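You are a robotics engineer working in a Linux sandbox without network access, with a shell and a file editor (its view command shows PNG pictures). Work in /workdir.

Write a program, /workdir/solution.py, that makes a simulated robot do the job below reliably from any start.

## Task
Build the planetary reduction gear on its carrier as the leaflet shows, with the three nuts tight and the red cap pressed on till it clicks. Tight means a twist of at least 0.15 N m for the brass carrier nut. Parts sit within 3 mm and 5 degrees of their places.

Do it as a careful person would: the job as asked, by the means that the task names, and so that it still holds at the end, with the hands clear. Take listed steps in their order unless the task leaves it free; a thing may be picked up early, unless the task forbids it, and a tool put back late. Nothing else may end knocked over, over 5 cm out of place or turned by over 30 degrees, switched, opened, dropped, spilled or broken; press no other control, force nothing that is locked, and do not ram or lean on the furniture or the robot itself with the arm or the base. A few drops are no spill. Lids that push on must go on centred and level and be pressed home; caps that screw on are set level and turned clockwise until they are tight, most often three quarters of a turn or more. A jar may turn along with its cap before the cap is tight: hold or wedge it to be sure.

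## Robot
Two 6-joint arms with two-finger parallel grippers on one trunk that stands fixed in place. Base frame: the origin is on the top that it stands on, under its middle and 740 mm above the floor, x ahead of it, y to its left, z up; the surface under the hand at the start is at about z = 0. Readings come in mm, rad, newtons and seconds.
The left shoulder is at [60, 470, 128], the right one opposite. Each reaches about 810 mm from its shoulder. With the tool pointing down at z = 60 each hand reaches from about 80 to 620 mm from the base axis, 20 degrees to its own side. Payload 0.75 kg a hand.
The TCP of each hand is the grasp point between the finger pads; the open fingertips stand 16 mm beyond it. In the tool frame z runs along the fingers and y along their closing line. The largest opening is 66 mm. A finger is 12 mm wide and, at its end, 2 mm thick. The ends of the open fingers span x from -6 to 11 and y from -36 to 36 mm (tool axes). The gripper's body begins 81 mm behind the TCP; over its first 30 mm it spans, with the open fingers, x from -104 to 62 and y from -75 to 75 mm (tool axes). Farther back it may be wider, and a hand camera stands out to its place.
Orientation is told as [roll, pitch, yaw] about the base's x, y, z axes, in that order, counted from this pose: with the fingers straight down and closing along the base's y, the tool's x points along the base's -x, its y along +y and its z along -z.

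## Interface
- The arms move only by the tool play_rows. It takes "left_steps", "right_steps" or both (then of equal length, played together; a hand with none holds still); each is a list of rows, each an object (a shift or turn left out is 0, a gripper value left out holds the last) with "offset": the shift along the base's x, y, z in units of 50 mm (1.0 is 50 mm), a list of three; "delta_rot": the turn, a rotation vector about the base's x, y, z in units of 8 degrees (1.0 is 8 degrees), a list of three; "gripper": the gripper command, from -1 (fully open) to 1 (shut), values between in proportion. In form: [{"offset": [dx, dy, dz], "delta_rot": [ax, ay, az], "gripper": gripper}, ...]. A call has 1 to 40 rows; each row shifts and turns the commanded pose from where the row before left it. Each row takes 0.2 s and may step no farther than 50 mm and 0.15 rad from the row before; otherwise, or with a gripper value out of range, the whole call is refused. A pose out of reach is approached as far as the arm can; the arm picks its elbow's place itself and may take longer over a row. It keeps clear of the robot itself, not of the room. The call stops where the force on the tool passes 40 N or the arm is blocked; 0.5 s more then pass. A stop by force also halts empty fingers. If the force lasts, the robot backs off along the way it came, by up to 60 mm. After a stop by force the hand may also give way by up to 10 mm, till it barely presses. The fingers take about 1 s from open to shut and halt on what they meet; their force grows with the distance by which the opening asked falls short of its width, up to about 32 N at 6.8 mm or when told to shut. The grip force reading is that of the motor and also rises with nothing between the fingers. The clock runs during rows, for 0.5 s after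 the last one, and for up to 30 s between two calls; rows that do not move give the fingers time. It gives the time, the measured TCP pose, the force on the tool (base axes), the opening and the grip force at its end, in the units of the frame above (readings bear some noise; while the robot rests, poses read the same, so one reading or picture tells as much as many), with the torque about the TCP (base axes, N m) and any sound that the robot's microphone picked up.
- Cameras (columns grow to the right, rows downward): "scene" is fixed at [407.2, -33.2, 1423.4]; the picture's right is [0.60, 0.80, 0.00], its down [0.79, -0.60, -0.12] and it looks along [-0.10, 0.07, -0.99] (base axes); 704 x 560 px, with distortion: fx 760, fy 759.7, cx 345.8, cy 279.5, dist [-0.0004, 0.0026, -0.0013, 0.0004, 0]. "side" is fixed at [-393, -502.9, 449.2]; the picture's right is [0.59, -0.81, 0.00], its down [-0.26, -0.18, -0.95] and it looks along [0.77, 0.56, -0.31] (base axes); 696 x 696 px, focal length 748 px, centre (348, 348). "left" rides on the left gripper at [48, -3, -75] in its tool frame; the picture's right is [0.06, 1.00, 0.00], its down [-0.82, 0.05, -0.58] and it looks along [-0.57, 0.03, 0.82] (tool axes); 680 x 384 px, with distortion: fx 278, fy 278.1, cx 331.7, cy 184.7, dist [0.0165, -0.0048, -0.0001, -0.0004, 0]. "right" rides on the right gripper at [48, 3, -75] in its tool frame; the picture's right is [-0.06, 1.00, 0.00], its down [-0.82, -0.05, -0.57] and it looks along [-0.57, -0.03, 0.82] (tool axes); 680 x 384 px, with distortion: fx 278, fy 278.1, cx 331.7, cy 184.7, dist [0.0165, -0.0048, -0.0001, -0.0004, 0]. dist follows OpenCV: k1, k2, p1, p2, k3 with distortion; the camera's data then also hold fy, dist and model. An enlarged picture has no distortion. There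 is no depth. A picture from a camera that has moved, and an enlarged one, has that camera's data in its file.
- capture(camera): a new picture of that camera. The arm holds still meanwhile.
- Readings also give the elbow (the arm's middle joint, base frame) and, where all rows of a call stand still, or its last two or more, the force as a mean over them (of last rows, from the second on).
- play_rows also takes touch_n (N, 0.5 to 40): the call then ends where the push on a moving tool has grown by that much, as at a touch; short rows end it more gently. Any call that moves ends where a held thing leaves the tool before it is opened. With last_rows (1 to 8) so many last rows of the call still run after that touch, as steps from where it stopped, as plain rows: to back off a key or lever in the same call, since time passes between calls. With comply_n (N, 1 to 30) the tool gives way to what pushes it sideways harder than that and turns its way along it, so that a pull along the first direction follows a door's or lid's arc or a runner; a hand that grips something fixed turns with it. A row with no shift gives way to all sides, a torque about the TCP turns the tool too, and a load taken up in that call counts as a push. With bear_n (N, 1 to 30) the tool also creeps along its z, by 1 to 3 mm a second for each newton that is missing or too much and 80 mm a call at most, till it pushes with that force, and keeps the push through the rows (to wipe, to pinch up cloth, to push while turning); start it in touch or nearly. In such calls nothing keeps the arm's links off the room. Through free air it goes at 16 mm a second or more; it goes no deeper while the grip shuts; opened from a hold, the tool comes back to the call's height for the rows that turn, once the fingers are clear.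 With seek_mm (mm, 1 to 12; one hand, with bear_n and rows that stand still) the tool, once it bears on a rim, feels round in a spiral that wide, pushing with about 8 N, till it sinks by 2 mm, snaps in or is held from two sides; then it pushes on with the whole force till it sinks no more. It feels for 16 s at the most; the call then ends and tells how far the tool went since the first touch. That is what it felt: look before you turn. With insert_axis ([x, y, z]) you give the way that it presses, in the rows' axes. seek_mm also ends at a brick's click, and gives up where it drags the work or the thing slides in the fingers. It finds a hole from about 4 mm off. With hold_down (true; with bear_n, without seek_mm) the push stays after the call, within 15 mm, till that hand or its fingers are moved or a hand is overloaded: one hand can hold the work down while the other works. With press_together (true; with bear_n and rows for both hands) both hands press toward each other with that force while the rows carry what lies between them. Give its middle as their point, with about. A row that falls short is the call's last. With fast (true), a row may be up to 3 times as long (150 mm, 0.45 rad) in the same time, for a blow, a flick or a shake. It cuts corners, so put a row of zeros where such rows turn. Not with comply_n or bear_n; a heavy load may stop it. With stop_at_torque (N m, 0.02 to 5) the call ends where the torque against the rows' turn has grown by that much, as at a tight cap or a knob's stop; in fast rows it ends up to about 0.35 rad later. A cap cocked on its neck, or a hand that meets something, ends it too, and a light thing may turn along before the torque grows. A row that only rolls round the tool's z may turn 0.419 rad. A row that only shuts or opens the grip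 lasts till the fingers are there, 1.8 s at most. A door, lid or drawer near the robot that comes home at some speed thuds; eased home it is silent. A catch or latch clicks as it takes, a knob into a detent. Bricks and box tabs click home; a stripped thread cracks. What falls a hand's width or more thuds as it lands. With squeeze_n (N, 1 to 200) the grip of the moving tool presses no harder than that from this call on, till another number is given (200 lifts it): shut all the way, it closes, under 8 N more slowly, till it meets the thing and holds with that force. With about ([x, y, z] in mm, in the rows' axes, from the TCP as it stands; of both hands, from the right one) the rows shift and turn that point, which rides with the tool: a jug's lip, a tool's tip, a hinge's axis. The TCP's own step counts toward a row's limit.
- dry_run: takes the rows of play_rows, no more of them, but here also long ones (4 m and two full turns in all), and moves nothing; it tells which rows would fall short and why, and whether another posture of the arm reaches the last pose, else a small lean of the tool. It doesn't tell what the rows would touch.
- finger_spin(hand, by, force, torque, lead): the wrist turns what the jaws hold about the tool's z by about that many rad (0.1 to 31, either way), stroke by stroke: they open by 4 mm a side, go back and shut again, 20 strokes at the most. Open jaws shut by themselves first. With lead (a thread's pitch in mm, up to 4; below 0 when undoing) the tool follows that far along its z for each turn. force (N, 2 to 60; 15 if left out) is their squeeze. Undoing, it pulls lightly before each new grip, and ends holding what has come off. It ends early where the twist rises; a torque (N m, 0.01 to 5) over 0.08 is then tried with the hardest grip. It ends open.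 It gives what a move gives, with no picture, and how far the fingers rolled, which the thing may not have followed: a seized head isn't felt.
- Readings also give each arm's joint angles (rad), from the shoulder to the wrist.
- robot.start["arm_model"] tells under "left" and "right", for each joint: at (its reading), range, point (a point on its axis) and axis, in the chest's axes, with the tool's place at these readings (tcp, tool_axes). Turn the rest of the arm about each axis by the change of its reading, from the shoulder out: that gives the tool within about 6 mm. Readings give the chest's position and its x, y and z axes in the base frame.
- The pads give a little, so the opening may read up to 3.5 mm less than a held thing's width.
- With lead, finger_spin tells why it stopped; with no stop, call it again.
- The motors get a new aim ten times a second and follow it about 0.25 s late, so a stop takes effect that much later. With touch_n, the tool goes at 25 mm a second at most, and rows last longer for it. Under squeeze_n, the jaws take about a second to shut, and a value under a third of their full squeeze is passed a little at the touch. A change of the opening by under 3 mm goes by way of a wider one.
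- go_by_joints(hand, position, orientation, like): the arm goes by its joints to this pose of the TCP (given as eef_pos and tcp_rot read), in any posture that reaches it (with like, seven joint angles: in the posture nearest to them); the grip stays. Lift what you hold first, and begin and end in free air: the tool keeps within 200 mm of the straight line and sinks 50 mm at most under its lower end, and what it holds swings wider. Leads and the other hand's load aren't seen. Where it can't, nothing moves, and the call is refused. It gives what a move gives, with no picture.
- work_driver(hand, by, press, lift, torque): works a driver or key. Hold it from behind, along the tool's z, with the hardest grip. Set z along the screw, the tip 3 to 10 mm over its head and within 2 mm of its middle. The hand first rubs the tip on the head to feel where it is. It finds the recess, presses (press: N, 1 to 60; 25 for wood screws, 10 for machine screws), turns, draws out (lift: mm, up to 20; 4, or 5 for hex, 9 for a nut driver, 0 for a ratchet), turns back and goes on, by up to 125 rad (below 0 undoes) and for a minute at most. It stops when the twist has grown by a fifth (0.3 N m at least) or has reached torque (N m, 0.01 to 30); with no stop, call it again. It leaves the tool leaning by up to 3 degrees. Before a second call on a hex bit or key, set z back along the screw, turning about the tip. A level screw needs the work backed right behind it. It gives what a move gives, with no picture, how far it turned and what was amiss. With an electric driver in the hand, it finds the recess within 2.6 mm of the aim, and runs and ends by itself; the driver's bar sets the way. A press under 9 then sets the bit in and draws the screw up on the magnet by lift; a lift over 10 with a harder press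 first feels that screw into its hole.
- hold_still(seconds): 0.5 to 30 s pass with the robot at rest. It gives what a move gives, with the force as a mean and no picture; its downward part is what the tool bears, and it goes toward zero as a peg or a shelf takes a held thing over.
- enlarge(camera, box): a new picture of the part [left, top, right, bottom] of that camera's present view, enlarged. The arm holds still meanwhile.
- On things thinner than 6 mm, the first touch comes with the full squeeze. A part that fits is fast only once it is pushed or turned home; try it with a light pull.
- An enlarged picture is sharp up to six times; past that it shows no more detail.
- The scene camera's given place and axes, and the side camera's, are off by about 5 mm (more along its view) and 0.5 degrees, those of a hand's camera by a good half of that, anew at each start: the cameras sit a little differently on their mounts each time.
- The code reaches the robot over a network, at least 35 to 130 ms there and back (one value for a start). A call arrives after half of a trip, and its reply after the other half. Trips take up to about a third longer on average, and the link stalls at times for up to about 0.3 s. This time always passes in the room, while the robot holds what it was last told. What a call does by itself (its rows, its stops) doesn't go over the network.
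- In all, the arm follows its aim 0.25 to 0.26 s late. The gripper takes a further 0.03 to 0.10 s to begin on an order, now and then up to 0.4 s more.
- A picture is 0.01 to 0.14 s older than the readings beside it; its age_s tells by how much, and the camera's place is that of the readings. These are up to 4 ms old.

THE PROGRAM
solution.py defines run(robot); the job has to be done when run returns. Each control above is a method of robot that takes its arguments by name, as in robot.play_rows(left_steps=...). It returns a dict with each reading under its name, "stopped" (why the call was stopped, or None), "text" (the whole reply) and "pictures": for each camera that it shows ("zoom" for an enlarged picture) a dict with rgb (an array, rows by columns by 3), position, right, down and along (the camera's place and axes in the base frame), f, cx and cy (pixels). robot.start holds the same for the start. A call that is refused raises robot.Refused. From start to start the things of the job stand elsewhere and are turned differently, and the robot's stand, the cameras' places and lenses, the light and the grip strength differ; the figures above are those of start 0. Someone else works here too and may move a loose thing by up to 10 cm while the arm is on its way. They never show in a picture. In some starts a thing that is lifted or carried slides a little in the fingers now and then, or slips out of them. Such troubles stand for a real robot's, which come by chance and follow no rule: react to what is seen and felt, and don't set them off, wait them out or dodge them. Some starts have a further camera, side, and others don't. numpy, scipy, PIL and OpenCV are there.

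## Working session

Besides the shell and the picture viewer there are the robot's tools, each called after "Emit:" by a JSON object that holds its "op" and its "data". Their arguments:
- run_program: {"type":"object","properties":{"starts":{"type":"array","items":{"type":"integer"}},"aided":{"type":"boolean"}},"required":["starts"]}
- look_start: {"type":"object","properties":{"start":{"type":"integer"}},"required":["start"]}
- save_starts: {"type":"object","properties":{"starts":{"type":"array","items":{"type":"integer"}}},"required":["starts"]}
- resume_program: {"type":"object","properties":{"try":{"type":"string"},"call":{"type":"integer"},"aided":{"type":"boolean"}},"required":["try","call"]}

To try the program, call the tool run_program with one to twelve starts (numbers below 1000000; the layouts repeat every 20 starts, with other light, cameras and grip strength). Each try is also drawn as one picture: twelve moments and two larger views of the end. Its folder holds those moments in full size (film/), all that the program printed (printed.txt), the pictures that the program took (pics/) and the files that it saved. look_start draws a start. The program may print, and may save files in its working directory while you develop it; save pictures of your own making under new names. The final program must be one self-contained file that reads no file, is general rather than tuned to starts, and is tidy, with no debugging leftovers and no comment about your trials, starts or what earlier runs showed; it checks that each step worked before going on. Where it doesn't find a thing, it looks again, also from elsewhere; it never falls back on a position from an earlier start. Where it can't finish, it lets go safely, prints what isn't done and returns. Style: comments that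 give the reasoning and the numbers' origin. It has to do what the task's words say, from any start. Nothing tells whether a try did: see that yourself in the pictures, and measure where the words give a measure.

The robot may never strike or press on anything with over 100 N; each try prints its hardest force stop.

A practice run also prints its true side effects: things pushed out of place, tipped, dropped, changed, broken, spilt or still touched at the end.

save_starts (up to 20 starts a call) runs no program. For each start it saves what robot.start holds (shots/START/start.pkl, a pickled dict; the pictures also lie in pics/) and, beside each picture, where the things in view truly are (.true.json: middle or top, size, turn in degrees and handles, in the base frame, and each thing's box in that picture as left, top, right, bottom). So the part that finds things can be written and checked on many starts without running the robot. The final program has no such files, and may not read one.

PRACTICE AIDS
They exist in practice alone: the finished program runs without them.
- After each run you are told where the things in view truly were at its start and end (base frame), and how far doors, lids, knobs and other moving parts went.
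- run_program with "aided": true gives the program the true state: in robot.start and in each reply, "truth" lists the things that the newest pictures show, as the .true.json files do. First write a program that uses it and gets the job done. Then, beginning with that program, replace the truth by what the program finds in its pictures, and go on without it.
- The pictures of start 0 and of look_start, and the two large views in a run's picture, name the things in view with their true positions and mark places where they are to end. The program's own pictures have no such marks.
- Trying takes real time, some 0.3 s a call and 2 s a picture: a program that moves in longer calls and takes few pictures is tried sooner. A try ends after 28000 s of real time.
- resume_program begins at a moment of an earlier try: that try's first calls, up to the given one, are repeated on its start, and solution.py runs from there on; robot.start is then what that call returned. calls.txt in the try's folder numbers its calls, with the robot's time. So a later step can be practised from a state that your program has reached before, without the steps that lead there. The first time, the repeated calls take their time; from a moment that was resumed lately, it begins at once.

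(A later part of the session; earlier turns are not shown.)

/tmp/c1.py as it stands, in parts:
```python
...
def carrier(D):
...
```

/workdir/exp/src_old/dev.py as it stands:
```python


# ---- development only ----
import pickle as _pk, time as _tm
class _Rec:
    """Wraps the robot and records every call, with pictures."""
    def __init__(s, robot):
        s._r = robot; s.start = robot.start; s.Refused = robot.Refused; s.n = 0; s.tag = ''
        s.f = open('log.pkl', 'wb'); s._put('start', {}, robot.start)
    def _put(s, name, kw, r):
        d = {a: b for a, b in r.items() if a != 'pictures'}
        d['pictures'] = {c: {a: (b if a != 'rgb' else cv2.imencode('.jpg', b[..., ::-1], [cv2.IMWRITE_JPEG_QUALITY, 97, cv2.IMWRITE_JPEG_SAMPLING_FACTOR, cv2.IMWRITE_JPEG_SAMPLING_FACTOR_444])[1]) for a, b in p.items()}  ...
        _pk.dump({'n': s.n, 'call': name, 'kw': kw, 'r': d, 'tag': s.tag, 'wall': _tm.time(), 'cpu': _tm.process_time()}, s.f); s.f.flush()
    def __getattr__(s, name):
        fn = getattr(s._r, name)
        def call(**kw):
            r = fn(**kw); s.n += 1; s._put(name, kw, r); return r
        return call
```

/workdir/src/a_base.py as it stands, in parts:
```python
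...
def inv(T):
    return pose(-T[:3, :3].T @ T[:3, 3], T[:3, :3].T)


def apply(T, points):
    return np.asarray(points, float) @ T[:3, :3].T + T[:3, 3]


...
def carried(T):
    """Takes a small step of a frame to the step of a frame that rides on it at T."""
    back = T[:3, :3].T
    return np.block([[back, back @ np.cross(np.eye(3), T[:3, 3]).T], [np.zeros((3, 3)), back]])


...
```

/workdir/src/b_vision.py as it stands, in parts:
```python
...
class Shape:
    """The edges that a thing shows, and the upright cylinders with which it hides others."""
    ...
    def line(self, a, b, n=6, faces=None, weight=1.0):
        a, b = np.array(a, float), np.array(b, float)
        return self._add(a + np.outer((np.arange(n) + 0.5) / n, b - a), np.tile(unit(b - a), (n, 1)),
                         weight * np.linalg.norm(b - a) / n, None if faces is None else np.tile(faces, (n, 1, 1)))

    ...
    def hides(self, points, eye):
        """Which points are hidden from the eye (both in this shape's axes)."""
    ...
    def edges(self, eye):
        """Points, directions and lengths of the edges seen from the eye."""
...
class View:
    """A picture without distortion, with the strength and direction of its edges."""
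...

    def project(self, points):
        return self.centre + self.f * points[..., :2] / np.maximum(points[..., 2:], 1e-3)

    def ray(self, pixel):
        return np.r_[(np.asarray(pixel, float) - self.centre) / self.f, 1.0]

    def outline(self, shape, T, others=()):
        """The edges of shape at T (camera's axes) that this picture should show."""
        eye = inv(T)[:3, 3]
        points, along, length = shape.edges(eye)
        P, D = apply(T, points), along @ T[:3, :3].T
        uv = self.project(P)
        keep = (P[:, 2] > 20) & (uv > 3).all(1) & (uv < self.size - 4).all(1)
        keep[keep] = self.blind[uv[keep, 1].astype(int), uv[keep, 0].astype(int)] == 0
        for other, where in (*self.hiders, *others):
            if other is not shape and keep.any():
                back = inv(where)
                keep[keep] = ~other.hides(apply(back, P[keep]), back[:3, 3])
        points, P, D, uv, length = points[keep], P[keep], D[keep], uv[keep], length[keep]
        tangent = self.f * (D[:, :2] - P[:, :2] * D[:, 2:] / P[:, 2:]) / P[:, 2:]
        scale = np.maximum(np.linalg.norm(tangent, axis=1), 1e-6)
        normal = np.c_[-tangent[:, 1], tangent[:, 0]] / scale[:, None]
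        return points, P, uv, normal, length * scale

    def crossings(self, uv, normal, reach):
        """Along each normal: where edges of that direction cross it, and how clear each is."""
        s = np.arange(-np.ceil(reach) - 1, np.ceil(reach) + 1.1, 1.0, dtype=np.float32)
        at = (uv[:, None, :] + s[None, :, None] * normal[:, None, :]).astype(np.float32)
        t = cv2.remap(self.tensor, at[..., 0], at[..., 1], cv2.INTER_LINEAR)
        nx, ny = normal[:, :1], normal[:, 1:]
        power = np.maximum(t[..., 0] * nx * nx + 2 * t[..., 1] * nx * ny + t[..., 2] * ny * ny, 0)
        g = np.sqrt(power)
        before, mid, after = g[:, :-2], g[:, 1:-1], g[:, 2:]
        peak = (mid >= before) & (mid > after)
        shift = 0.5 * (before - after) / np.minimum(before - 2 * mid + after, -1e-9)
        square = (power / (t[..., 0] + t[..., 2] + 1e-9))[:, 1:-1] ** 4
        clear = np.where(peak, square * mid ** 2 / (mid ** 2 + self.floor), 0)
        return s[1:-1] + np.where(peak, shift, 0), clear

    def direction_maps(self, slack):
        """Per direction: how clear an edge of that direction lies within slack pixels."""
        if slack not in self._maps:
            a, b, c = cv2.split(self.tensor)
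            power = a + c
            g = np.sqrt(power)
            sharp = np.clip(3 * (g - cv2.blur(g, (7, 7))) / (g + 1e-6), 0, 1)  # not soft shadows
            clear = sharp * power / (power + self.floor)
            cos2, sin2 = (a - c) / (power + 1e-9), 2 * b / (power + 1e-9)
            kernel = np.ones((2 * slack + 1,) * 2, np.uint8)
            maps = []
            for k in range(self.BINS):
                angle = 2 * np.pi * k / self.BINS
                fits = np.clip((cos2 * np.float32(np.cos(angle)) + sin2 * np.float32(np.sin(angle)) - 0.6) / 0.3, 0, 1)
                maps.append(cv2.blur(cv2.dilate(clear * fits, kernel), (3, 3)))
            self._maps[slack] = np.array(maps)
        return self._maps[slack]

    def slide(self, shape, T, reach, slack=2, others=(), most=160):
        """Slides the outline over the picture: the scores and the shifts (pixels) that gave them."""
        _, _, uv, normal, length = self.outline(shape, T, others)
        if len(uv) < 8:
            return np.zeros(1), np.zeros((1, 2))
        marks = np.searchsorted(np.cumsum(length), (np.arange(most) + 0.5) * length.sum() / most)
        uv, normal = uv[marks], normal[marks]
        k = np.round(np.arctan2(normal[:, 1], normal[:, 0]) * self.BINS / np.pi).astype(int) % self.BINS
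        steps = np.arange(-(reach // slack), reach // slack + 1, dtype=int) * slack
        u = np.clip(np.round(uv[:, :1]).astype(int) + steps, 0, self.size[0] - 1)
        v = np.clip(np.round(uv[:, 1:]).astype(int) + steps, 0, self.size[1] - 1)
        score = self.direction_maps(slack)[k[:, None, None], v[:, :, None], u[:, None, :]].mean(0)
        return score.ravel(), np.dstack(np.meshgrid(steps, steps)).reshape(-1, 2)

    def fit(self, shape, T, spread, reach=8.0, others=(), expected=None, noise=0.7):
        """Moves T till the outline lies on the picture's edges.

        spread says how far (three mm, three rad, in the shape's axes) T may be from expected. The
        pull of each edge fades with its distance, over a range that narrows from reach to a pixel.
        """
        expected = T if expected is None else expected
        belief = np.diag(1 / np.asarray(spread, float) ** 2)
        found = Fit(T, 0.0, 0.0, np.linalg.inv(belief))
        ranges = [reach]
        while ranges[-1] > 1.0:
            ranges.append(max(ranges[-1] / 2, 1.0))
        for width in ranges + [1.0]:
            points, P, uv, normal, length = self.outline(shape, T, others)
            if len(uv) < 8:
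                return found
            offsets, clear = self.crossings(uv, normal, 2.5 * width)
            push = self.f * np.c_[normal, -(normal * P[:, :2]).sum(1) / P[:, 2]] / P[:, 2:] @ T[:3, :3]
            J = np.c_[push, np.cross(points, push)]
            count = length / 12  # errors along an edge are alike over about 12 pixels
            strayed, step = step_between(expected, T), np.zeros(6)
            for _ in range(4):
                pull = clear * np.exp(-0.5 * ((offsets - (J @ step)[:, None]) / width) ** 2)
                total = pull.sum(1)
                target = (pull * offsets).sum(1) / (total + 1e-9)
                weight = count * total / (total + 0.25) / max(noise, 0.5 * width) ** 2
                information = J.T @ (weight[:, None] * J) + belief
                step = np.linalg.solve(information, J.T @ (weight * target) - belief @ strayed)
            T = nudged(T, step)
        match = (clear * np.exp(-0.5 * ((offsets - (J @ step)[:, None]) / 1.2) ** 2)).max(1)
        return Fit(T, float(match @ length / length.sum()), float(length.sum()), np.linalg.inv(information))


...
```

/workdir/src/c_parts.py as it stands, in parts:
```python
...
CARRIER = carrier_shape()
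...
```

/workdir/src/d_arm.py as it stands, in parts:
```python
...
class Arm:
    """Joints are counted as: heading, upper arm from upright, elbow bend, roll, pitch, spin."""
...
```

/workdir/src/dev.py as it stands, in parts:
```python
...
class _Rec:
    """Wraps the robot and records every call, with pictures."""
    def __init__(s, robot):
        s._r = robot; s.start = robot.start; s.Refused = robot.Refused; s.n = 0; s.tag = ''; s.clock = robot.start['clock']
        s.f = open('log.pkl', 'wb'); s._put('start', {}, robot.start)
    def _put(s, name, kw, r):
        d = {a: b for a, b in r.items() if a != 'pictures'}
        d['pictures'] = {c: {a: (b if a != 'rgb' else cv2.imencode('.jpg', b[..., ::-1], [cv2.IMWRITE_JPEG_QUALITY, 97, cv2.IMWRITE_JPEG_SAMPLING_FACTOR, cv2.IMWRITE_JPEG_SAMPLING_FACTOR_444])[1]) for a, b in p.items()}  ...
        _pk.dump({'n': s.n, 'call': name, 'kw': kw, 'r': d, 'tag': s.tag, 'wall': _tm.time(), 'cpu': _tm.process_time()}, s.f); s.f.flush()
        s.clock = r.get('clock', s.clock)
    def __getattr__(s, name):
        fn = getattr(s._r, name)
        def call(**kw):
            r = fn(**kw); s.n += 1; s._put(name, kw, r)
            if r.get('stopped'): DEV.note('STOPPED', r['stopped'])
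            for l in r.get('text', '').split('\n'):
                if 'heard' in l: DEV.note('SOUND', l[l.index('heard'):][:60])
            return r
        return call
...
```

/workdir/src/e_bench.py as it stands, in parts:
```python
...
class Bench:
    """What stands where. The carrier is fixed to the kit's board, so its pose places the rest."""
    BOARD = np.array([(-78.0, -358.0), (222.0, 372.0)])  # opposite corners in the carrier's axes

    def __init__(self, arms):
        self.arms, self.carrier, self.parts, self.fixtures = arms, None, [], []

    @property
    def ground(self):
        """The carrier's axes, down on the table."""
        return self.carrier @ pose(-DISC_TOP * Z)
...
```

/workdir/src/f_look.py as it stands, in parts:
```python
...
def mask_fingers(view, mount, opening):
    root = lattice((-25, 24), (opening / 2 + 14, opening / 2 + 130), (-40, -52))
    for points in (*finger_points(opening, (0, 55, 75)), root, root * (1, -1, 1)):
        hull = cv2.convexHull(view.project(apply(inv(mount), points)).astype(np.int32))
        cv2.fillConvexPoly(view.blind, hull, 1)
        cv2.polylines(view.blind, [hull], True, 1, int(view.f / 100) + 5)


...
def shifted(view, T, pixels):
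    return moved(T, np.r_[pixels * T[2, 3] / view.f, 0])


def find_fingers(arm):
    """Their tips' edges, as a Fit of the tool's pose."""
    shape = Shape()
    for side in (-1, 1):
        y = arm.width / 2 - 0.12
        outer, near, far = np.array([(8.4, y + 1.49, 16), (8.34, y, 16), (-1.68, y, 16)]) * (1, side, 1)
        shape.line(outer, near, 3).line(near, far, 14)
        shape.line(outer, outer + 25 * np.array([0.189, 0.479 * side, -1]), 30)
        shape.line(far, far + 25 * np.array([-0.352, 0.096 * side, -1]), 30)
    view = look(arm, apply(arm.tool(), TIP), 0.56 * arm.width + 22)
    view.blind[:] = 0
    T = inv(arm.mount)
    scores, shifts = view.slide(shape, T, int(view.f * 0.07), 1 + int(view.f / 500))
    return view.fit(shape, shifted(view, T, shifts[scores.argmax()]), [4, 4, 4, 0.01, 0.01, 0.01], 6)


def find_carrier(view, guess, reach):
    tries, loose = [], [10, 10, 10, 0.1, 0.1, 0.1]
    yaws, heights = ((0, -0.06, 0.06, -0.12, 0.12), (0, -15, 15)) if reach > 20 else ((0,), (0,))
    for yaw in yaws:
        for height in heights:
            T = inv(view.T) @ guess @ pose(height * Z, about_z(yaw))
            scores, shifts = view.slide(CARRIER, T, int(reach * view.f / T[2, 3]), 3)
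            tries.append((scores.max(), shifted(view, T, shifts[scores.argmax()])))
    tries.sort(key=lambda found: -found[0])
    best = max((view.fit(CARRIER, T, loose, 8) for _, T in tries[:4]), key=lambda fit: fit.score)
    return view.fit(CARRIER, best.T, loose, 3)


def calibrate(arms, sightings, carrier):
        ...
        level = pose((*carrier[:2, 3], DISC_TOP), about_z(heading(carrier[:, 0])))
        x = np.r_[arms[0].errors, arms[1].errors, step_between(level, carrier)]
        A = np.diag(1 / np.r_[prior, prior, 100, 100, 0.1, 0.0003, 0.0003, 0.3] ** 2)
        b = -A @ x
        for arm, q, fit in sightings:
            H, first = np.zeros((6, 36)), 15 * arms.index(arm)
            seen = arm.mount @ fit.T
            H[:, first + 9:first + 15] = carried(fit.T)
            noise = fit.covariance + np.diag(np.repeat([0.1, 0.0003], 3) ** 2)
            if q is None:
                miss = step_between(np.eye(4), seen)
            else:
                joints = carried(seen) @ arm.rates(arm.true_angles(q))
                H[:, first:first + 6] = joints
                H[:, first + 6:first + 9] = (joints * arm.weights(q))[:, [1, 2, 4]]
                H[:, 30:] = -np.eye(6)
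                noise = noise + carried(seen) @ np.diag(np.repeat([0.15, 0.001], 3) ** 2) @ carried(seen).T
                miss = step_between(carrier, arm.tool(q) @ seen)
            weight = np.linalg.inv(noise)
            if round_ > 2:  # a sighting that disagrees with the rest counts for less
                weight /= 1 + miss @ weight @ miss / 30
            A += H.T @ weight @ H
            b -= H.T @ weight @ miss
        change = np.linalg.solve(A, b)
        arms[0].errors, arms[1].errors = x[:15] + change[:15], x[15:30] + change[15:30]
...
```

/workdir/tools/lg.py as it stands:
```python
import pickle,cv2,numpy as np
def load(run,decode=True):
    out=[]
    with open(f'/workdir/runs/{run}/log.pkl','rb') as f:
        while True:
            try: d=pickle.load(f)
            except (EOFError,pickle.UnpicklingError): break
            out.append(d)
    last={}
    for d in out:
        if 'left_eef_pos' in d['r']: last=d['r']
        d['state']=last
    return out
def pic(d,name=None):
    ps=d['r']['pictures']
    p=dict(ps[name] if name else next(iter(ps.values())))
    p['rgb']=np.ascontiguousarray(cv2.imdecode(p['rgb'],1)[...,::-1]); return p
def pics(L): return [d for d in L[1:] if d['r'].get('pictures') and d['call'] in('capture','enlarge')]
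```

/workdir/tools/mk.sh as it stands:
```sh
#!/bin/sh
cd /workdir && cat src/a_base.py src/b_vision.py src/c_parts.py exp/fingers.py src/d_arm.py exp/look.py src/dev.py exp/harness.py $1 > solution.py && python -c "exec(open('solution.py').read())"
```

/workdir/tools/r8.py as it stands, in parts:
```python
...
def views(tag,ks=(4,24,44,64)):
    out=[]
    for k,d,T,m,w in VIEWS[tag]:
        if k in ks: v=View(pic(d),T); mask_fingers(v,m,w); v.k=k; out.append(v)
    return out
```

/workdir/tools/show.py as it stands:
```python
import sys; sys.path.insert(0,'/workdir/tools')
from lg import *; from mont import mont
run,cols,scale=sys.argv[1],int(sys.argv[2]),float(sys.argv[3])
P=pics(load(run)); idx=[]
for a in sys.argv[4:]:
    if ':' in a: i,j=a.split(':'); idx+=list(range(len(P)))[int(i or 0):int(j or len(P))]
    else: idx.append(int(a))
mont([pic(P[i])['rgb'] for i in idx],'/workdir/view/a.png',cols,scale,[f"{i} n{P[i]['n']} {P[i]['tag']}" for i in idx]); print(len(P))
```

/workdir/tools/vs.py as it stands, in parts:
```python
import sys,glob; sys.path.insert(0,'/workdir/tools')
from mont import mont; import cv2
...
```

```bash
cd /workdir; cat runs/012_start9/out.txt | cut -c1-170; grep -h -e errors -e 'no vant' -e STOP runs/012_*/out.txt; python tools/show.py 012_start9 4 0.6 18:
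```

```text
3 fingers right 0.87
5 fingers right 0.98
8 fingers left 0.95
10 fingers left 0.98
12 carrier left 0.72 [36.39 39.74 -1.82  1.68 -0.85  0.08]
14 carrier left 0.76 [-0.68 -0.15  0.85  0.18  0.33 -0.02]
16 carrier left 0.74 [-0.73  0.27  0.04  0.23  0.22 -0.01]
18 carrier left 0.7 [ 1.34 -0.01  0.49  0.08  0.03 -0.07]
20 carrier left 0.76 [ 1.28 -0.65  0.6  -0.02 -0.21  0.04]
22 carrier left 0.74 [ 0.67  0.28 -0.45  0.07 -0.19  0.02]
24 carrier left 0.81 [ 0.38  0.31 -0.15 -0.01 -0.15 -0.08]
26 carrier left 0.76 [ 0.02  0.01 -0.09  0.01 -0.03 -0.08]
29 carrier right 0.76 [ 9.37 23.4   7.46  0.67 -4.09  4.33]
31 carrier right 0.7 [-0.41 -1.17 -0.71 -0.46 -0.3  -0.3 ]
33 carrier right 0.78 [ 0.42 -1.25 -0.3  -0.23 -0.22 -0.29]
35 carrier right 0.79 [-0.3   0.23  0.69 -0.16 -0.12 -0.08]
37 carrier right 0.7 [-0.89 -1.22 -2.5  -0.26 -0.15 -0.22]
39 carrier right 0.74 [-0.24 -0.03 -0.12  0.05 -0.02 -0.08]
41 carrier right 0.82 [ 0.58  0.48  0.44  0.01 -0.12  0.02]
41 errors [ 0.24 -0.26  0.13 -1.56 -1.31  0.62] [-2.06 -0.54  0.66  3.17  2.26  2.9 ] [311.75 127.68  41.02] -0.61
42 tile -105 -115 [229.48 -27.66 203.7 ] [-0.71  1.67 -1.64] [ 1.23  0.4   1.23 -0.03  1.17 -2.25]
44 tile -5 -115 [307.13 -50.25 199.22] [ 0.73 -0.89 -0.24] [ 1.06  0.35  1.34 -0.02  0.96 -2.42]
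46 tile 95 -115 [395.79 -44.91 201.07] [ 0.05 -0.84 -0.61] [ 0.93  0.54  1.07 -0.03  1.05 -2.55]
48 tile 195 -115 [468.59 -59.48 192.9 ] [-0.33 -1.53 -1.82] [ 0.81  0.59  1.07 -0.02  0.85 -2.67]
50 tile 295 -340 [ 567.13 -258.94  201.39] [ 0.16 -1.66  0.9 ] [ 0.42  0.57  1.02 -0.03  1.07 -2.58]
52 tile 195 -340 [ 470.71 -264.26  200.42] [-1.11 -0.69  0.11] [ 0.49  0.25  1.46 -0.02  0.94 -2.51]
54 tile 95 -340 [ 445.13 -220.27  205.  ] [ 0.8  -0.13 -0.56] [ 0.61  0.55  0.96 -0.06  1.58 -2.37]
56 tile -5 -340 [ 345.14 -219.21  204.97] [ 1.72  0.55 -1.  ] [ 0.76  0.28  1.35 -0.06  1.47 -2.23]
58 tile -105 -340 [ 243.57 -197.84  204.95] [ 1.79  0.65 -0.  ] [ 1.01  0.11  1.55 -0.05  1.44 -2.46]
61 tile -105 115 [187.66 222.31 211.58] [-0.78  0.25  0.22] [-1.09  0.03  1.62  0.01  1.66 -1.1 ]
63 tile -5 115 [271.54 245.9  210.42] [-0.78 -0.01  1.31] [-0.82  0.03  1.62  0.03  1.51 -0.83]
65 tile 95 115 [371.53 244.84 210.44] [-1.71 -0.25 -0.33] [-0.63  0.28  1.33  0.03  1.55 -0.63]
67 tile 195 115 [471.53 243.78 210.47] [-0.44  0.72 -0.64] [-0.51  0.59  0.89  0.02  1.69 -0.51]
69 tile 295 340 [545.13 467.99 202.87] [-1.   -0.   -0.53] [-0.01  0.53  1.01  0.03  1.47 -0.02]
71 tile 195 340 [473.92 468.76 210.49] [ 0.96 -1.    0.34] [-0.01  0.39  1.19  0.03  1.59 -0.02]
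73 tile 95 340 [373.93 469.83 210.46] [ 1.07  0.23 -0.13] [-0.01  0.06  1.59  0.03  1.52 -0.01]
75 tile -5 340 [273.93 470.89 210.44] [ 0.32 -1.05  0.35] [-0.   -0.28  1.89  0.02  1.55 -0.01]
77 tile -105 340 [290.63 470.93 196.88] [-0.56 -0.9   0.37] [-0.01  0.17  1.63  0.03  1.97 -0.02]
39 errors [ 0.59 -0.09 -0.08 -1.06  0.21 -1.37] [-0.39 -0.31  0.18  0.81  0.29 -2.54] [261.12 129.71  41.03] -0.06
41 errors [ 1.02 -0.31 -0.07 -1.79  0.89 -1.5 ] [-0.12 -0.59  0.58  0.97 -1.08  1.55] [310.6   80.37  41.04] 0.44
41 errors [-0.74  0.26 -0.31  0.83 -1.62 -2.52] [-0.43  0.05  0.36 -0.4   0.07  0.91] [314.39 127.81  41.01] -0.41
41 errors [ 0.24 -0.26  0.13 -1.56 -1.31  0.62] [-2.06 -0.54  0.66  3.17  2.26  2.9 ] [311.75 127.68  41.02] -0.61
37
```

View /workdir/view/a.png

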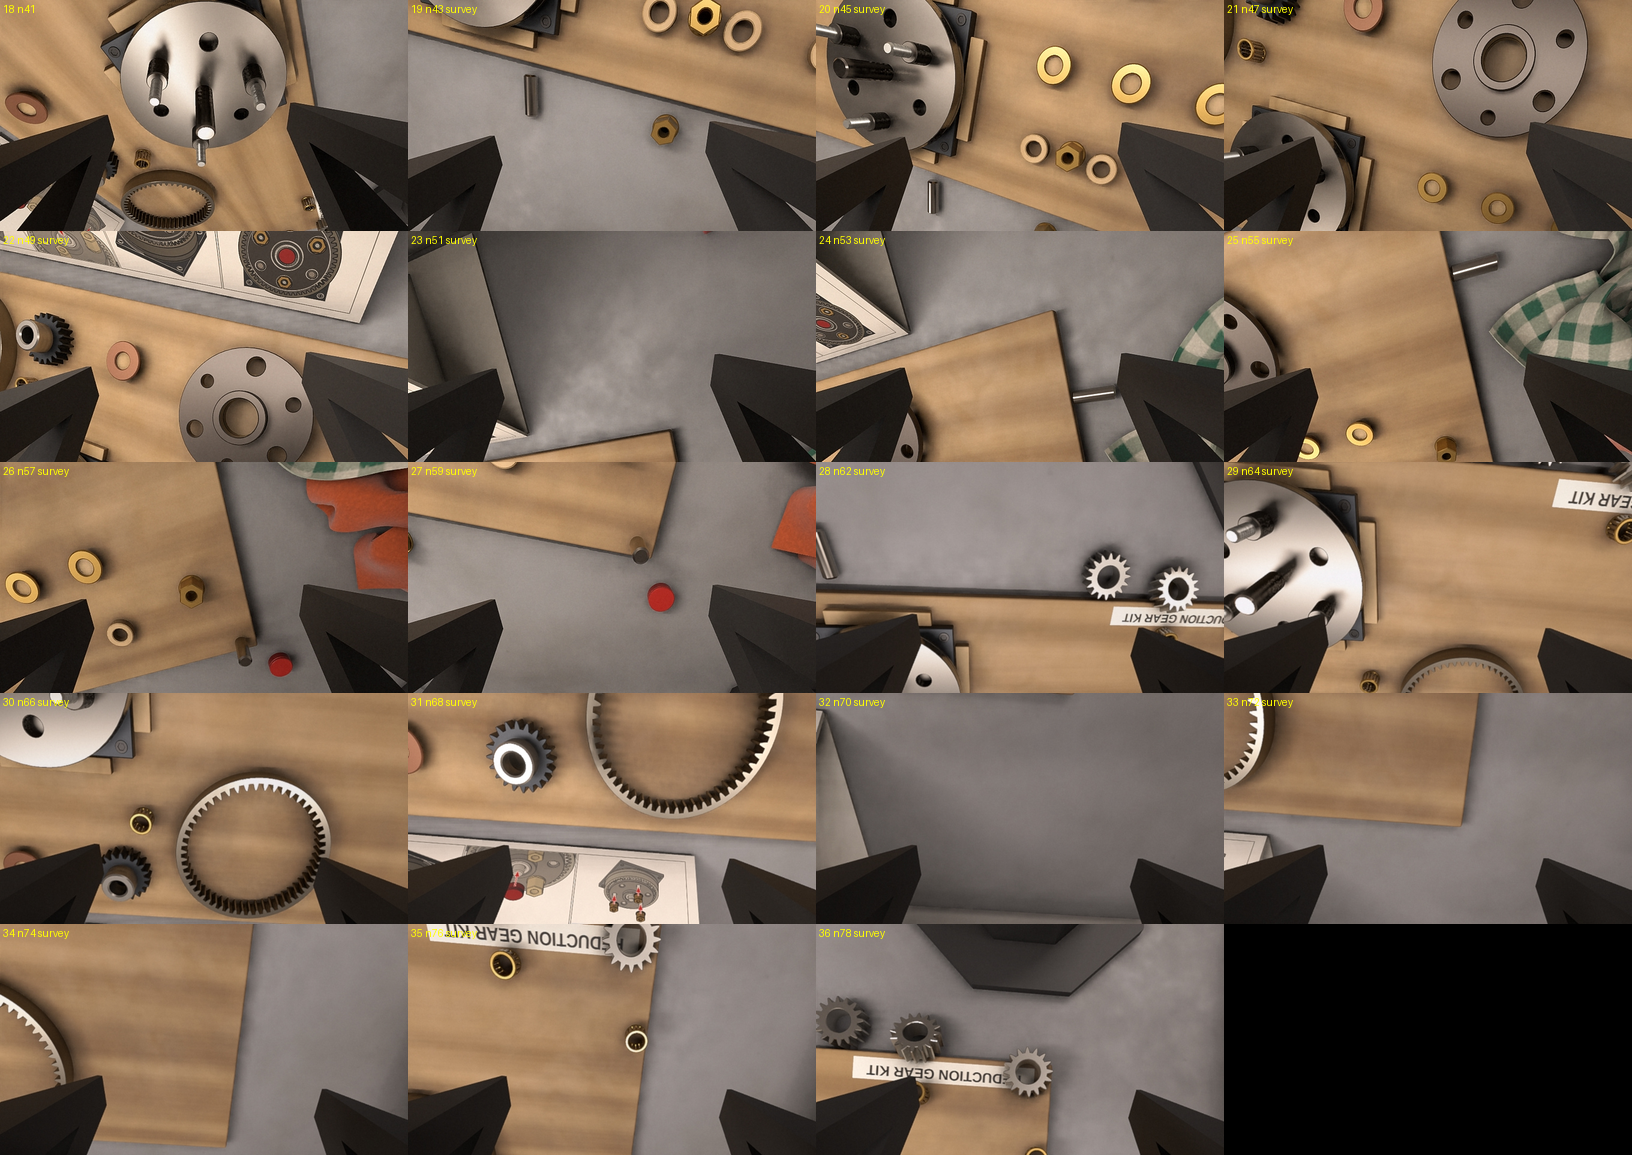

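```bash
cd /workdir; python - <<'E'
s=open('src/b_vision.py').read()
i=s.index('    def project(self')
s=s[:i]+'''    def project(self, points):
        return self.centre + self.f * points[..., :2] / np.maximum(points[..., 2:], 1e-3)

    def pixel(self, points):
        """Where points of the base frame are in the picture."""
        return self.project(apply(inv(self.T), points))

    def place(self, pixel, height):
        """The point at this height that a pixel shows."""
        ray = self.T[:3, :3] @ np.r_[(pixel - self.centre) / self.f, 1.0]
        return self.T[:3, 3] + ray * (height - self.T[2, 3]) / ray[2]

    def scale(self, point):
        """Pixels to the mm at a point of the base frame."""
        return self.f / max(apply(inv(self.T), point)[2], 20)

    def silhouette(self, points, margin=0):
        """The pixels within the hull of these points (camera's axes)."""
        hull = cv2.convexHull(np.clip(self.project(points), -1e5, 1e5).astype(np.int32))
        mask = cv2.fillConvexPoly(np.zeros_like(self.blind), hull, 1)
        return cv2.polylines(mask, [hull], True, 1, 2 * margin + 1) > 0

    def ignore(self, mask):
        self.blind[mask] = 1
        for maps in self._maps.values():
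            maps[:, mask] = 0

    def outline(self, shape, T, whole=False):
        """The edges of shape at T (camera's axes) that this picture should show, and their share of all."""
        points, along, length = shape.edges(inv(T)[:3, 3])
        P, D = apply(T, points), along @ T[:3, :3].T
        uv = self.project(P)
        keep = (P[:, 2] > 20) & (uv > 3).all(1) & (uv < self.size - 4).all(1)
        if not whole:
            keep[keep] = self.blind[uv[keep, 1].astype(int), uv[keep, 0].astype(int)] == 0
        for other, where in self.hiders:
            if keep.any():
                back = inv(where)
                keep[keep] = ~other.hides(apply(back, P[keep]), back[:3, 3])
        share = length[keep].sum() / max(length.sum(), 1e-9)
        points, P, D, uv, length = points[keep], P[keep], D[keep], uv[keep], length[keep]
        tangent = self.f * (D[:, :2] - P[:, :2] * D[:, 2:] / P[:, 2:]) / P[:, 2:]
        scale = np.maximum(np.linalg.norm(tangent, axis=1), 1e-6)
        normal = np.c_[-tangent[:, 1], tangent[:, 0]] / scale[:, None]
        return points, P, uv, normal, length * scale, share

'''+s[s.index('    def crossings('):]
s=s.replace('''            self._maps[slack] = np.array(maps)
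''','''            self._maps[slack] = np.array(maps) * (self.blind == 0)
            self._maps[slack][:, [0, -1]] = self._maps[slack][:, :, [0, -1]] = 0
''')
s=s.replace('''    def slide(self, shape, T, reach, slack=2, others=(), most=160):
        """Slides the outline over the picture: the scores and the shifts (pixels) that gave them."""
        _, _, uv, normal, length = self.outline(shape, T, others)
        if len(uv) < 8:
            return np.zeros(1), np.zeros((1, 2))
''','''    def slide(self, shape, T, reach, slack=2, most=120):
        """Slides the outline over the picture: the best score and the shift (pixels) that gave it."""
        _, _, uv, normal, length, share = self.outline(shape, T, whole=True)
        if share < 0.15:
            return 0.0, np.zeros(2)
''')
s=s.replace('''        steps = np.arange(-(reach // slack), reach // slack + 1, dtype=int) * slack
''','''        steps = np.arange(-(reach // slack), reach // slack + 1).astype(int) * slack
''')
s=s.replace('''        return score.ravel(), np.dstack(np.meshgrid(steps, steps)).reshape(-1, 2)
''','''        row, column = np.unravel_index(score.argmax(), score.shape)
        return float(score[row, column]), steps[[column, row]]
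''')
s=s.replace('''    def fit(self, shape, T, spread, reach=8.0, others=(), expected=None, noise=0.7):
        """Moves T till the outline lies on the picture's edges.

        spread says how far (three mm, three rad, in the shape's axes) T may be from expected. The
        pull of each edge fades with its distance, over a range that narrows from reach to a pixel.
        """
        expected = T if expected is None else expected
        belief = np.diag(1 / np.asarray(spread, float) ** 2)
        found = Fit(T, 0.0, 0.0, np.linalg.inv(belief))
''','''    def fit(self, shape, T, doubt, reach=8.0, expected=None):
        """Moves T till the outline lies on the picture's edges.

        doubt is the covariance of T's step from expected. The pull of each edge fades with its
        distance, over a range that narrows from reach to a pixel.
        """
        expected = T if expected is None else expected
        belief = np.linalg.inv(doubt)
''')
s=s.replace('''            points, P, uv, normal, length = self.outline(shape, T, others)
            if len(uv) < 8:
                return found
''','''            points, P, uv, normal, length, share = self.outline(shape, T)
            if len(uv) < 8:
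                return Fit(expected, doubt)
''')
s=s.replace("max(noise, 0.5 * width)","max(0.7, 0.5 * width)")
i=s.index('        return Fit(T, float(match')
s=s[:i]+'''        return Fit(T, np.linalg.inv(information), float(match @ length / length.sum()), float(length.sum()), share)


class Fit:
    """A fitted pose and its covariance. share: how much of the outline is in sight; length: that in
    pixels; score: how much of it lies on edges."""

    def __init__(self, T, covariance, score=0.0, length=0.0, share=0.0):
        self.T, self.covariance, self.score, self.length, self.share = T, covariance, score, length, share


def spread(shifts, turns, T=np.eye(4)):
    """The covariance of a thing at T in a frame that is this unsure (mm and rad, by its axes)."""
    C = carried(T)
    return C @ np.diag(np.r_[np.broadcast_to(shifts, 3), np.broadcast_to(turns, 3)] ** 2) @ C.T
'''
open('src/b_vision.py','w').write(s)
s=open('src/f_look.py').read()
s=s.replace('''        hull = cv2.convexHull(view.project(apply(inv(mount), points)).astype(np.int32))
        cv2.fillConvexPoly(view.blind, hull, 1)
        cv2.polylines(view.blind, [hull], True, 1, int(view.f / 100) + 5)
''','''        view.ignore(view.silhouette(apply(inv(mount), points), int(view.f / 200) + 2))
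''')
s=s.replace('''    scores, shifts = view.slide(shape, T, int(view.f * 0.07), 1 + int(view.f / 500))
    return view.fit(shape, shifted(view, T, shifts[scores.argmax()]), [4, 4, 4, 0.01, 0.01, 0.01], 6)
''','''    _, shift = view.slide(shape, T, view.f * 0.07, 1 + int(view.f / 500))
    return view.fit(shape, shifted(view, T, shift), spread(4, 0.01), 6)
''')
s=s.replace("[], [10, 10, 10, 0.1, 0.1, 0.1]","[], spread(10, 0.1)")
s=s.replace('''            scores, shifts = view.slide(CARRIER, T, int(reach * view.f / T[2, 3]), 3)
            tries.append((scores.max(), shifted(view, T, shifts[scores.argmax()])))
''','''            score, shift = view.slide(CARRIER, T, reach * view.f / T[2, 3], 3, 160)
            tries.append((score, shifted(view, T, shift)))
''')
s=s.replace("noise = fit.covariance + np.diag(np.repeat([0.1, 0.0003], 3) ** 2)","noise = fit.covariance + spread(0.1, 0.0003)")
s=s.replace("noise = noise + carried(seen) @ np.diag(np.repeat([0.15, 0.001], 3) ** 2) @ carried(seen).T","noise = noise + spread(0.15, 0.001, seen)")
open('src/f_look.py','w').write(s)
E
cat > tools/dv.py <<'E'
# offline access to a dev run: views with true poses, marks, drawing
import sys,pickle,glob; sys.path.insert(0,'/workdir/tools')
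for _f in sorted(glob.glob('/workdir/src/[a-z]_*.py'))+['/workdir/src/dev.py']: exec(compile(open(_f).read(),_f,'exec'))
from lg import load,pic; from mont import mont
class Rb: pass
class Run:
    def __init__(s,name):
        s.name=name; s.L=load(name); s.meta={}; s.marks={}
        with open(f'/workdir/runs/{name}/views.pkl','rb') as f:
            while True:
                try: m=pickle.load(f)
                except (EOFError,pickle.UnpicklingError): break
                if m[0]=='view': s.meta[m[1]]=m[2:]
                else: s.marks.setdefault(m[1],[]).append(m[2:])
        s.by={d['n']:d for d in s.L}
    def tagged(s,tag): return [n for n in s.meta if tag in s.by[n]['tag']]
    def view(s,n):
        T,side,mount,w=s.meta[n]; v=View(pic(s.by[n]),T); mask_fingers(v,mount,w); v.n=n; v.mount=mount; return v
    def bench(s):
        r=Rb(); r.start=dict(s.L[0]['r']); r.start['pictures']={n:pic(s.L[0],n) for n in s.L[0]['r']['pictures']}
        b=Bench([Arm(r,x) for x in('left','right')]); b.carrier=pickle.load(open(f'/workdir/runs/{s.name}/carrier.pkl','rb')); return b
def draw(v,items,blind=False):
    img=v.rgb.copy()
    if blind: img[v.blind>0]=img[v.blind>0]//2+np.array([60,0,60],np.uint8)
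    for k,(shape,T,text) in enumerate(items):
        c=[(0,255,0),(0,255,255),(255,0,255),(255,120,0)][k%4]; C=inv(v.T)@T
        for p in v.outline(shape,C,True)[2]: cv2.circle(img,tuple(np.round(p*16).astype(int)),9,c,-1,cv2.LINE_AA,4)
        if text: p=np.clip(v.project(C[:3,3])+(12,-12),(0,28),(560,375)); cv2.putText(img,text,tuple(p.astype(int)),0,.55,c,1,cv2.LINE_AA)
    return img
E
cat > /tmp/board.py <<'E'
exec(open('/workdir/tools/dv.py').read())
for name in ('012_start0','012_start3','012_start9','012_start19'):
    R=Run(name); b=R.bench(); res={}
    for n in R.tagged('survey'):
        v=R.view(n); C=inv(v.T)@b.ground
        for key,ax,val,rng in(('x0',0,-78,(-350,360)),('x1',0,222,(-350,360)),('y0',1,-358,(-70,215)),('y1',1,372,(-70,215))):
            best=[]
            for d in np.arange(-10,10,.5):
                a=np.array([0,0,12.]); a[ax]=val+d; a[1-ax]=rng[0]; e=a.copy(); e[1-ax]=rng[1]
                _,_,uv,nm,l,sh=v.outline(Shape().line(a,e,150),C)
                if len(uv)>15: o,c=v.crossings(uv,nm,2); best.append(((c*np.exp(-.5*o**2)).max(1).mean(),val+d))
            if best and max(best)[0]>.5: res.setdefault(key,[]).append(float(max(best)[1]))
    print(name,res)
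E
python /tmp/board.py
```

```text
012_start0 {'x0': [-87.5, -83.5, -84.5, -85.0, -86.0, -85.0, -85.5], 'x1': [227.0, 213.5, 212.0, 219.5, 213.5, 212.5, 213.0], 'y1': [370.5, 369.5, 369.0, 368.5]}
012_start3 {'x0': [-85.0, -84.5, -84.5, -85.5, -85.0, -84.0], 'x1': [212.5, 215.5, 212.0, 213.0, 213.5, 213.5, 213.5], 'y1': [369.5, 369.5, 370.0]}
012_start9 {'x0': [-85.5, -84.5, -87.0, -88.0, -85.5, -85.5, -85.0], 'x1': [212.0, 213.5, 214.0, 213.5, 212.5, 213.0], 'y1': [370.0, 369.5, 369.0, 368.5]}
012_start19 {'x0': [-85.0, -84.5, -86.5, -85.0, -84.0], 'x1': [221.5, 223.5, 212.5, 224.0, 226.5, 215.5, 216.0], 'y1': [369.0, 369.0, 368.5, 368.5]}
```

```bash
cd /workdir; sed -i 's/(.y0.,1,-358,/("y0",1,-375,/; s/np.arange(-10,10,.5)/np.arange(-25,25,.5)/' /tmp/board.py; python /tmp/board.py | grep -o "'y0': [^]]*"
python - <<'E'
s=open('/workdir/src/e_bench.py').read()
s=s.replace("[(-78.0, -358.0), (222.0, 372.0)]","[(-85.0, -346.0), (213.0, 369.0)]")
open('/workdir/src/e_bench.py','w').write(s)
E
```

```text
'y0': [-369.5, -370.0, -370.0, -370.0, -370.0
'y0': [-371.0, -370.0, -369.5, -369.0
'y0': [-374.0, -371.0, -370.0, -369.5, -369.0
'y0': [-369.5, -369.0, -369.0, -369.0
```

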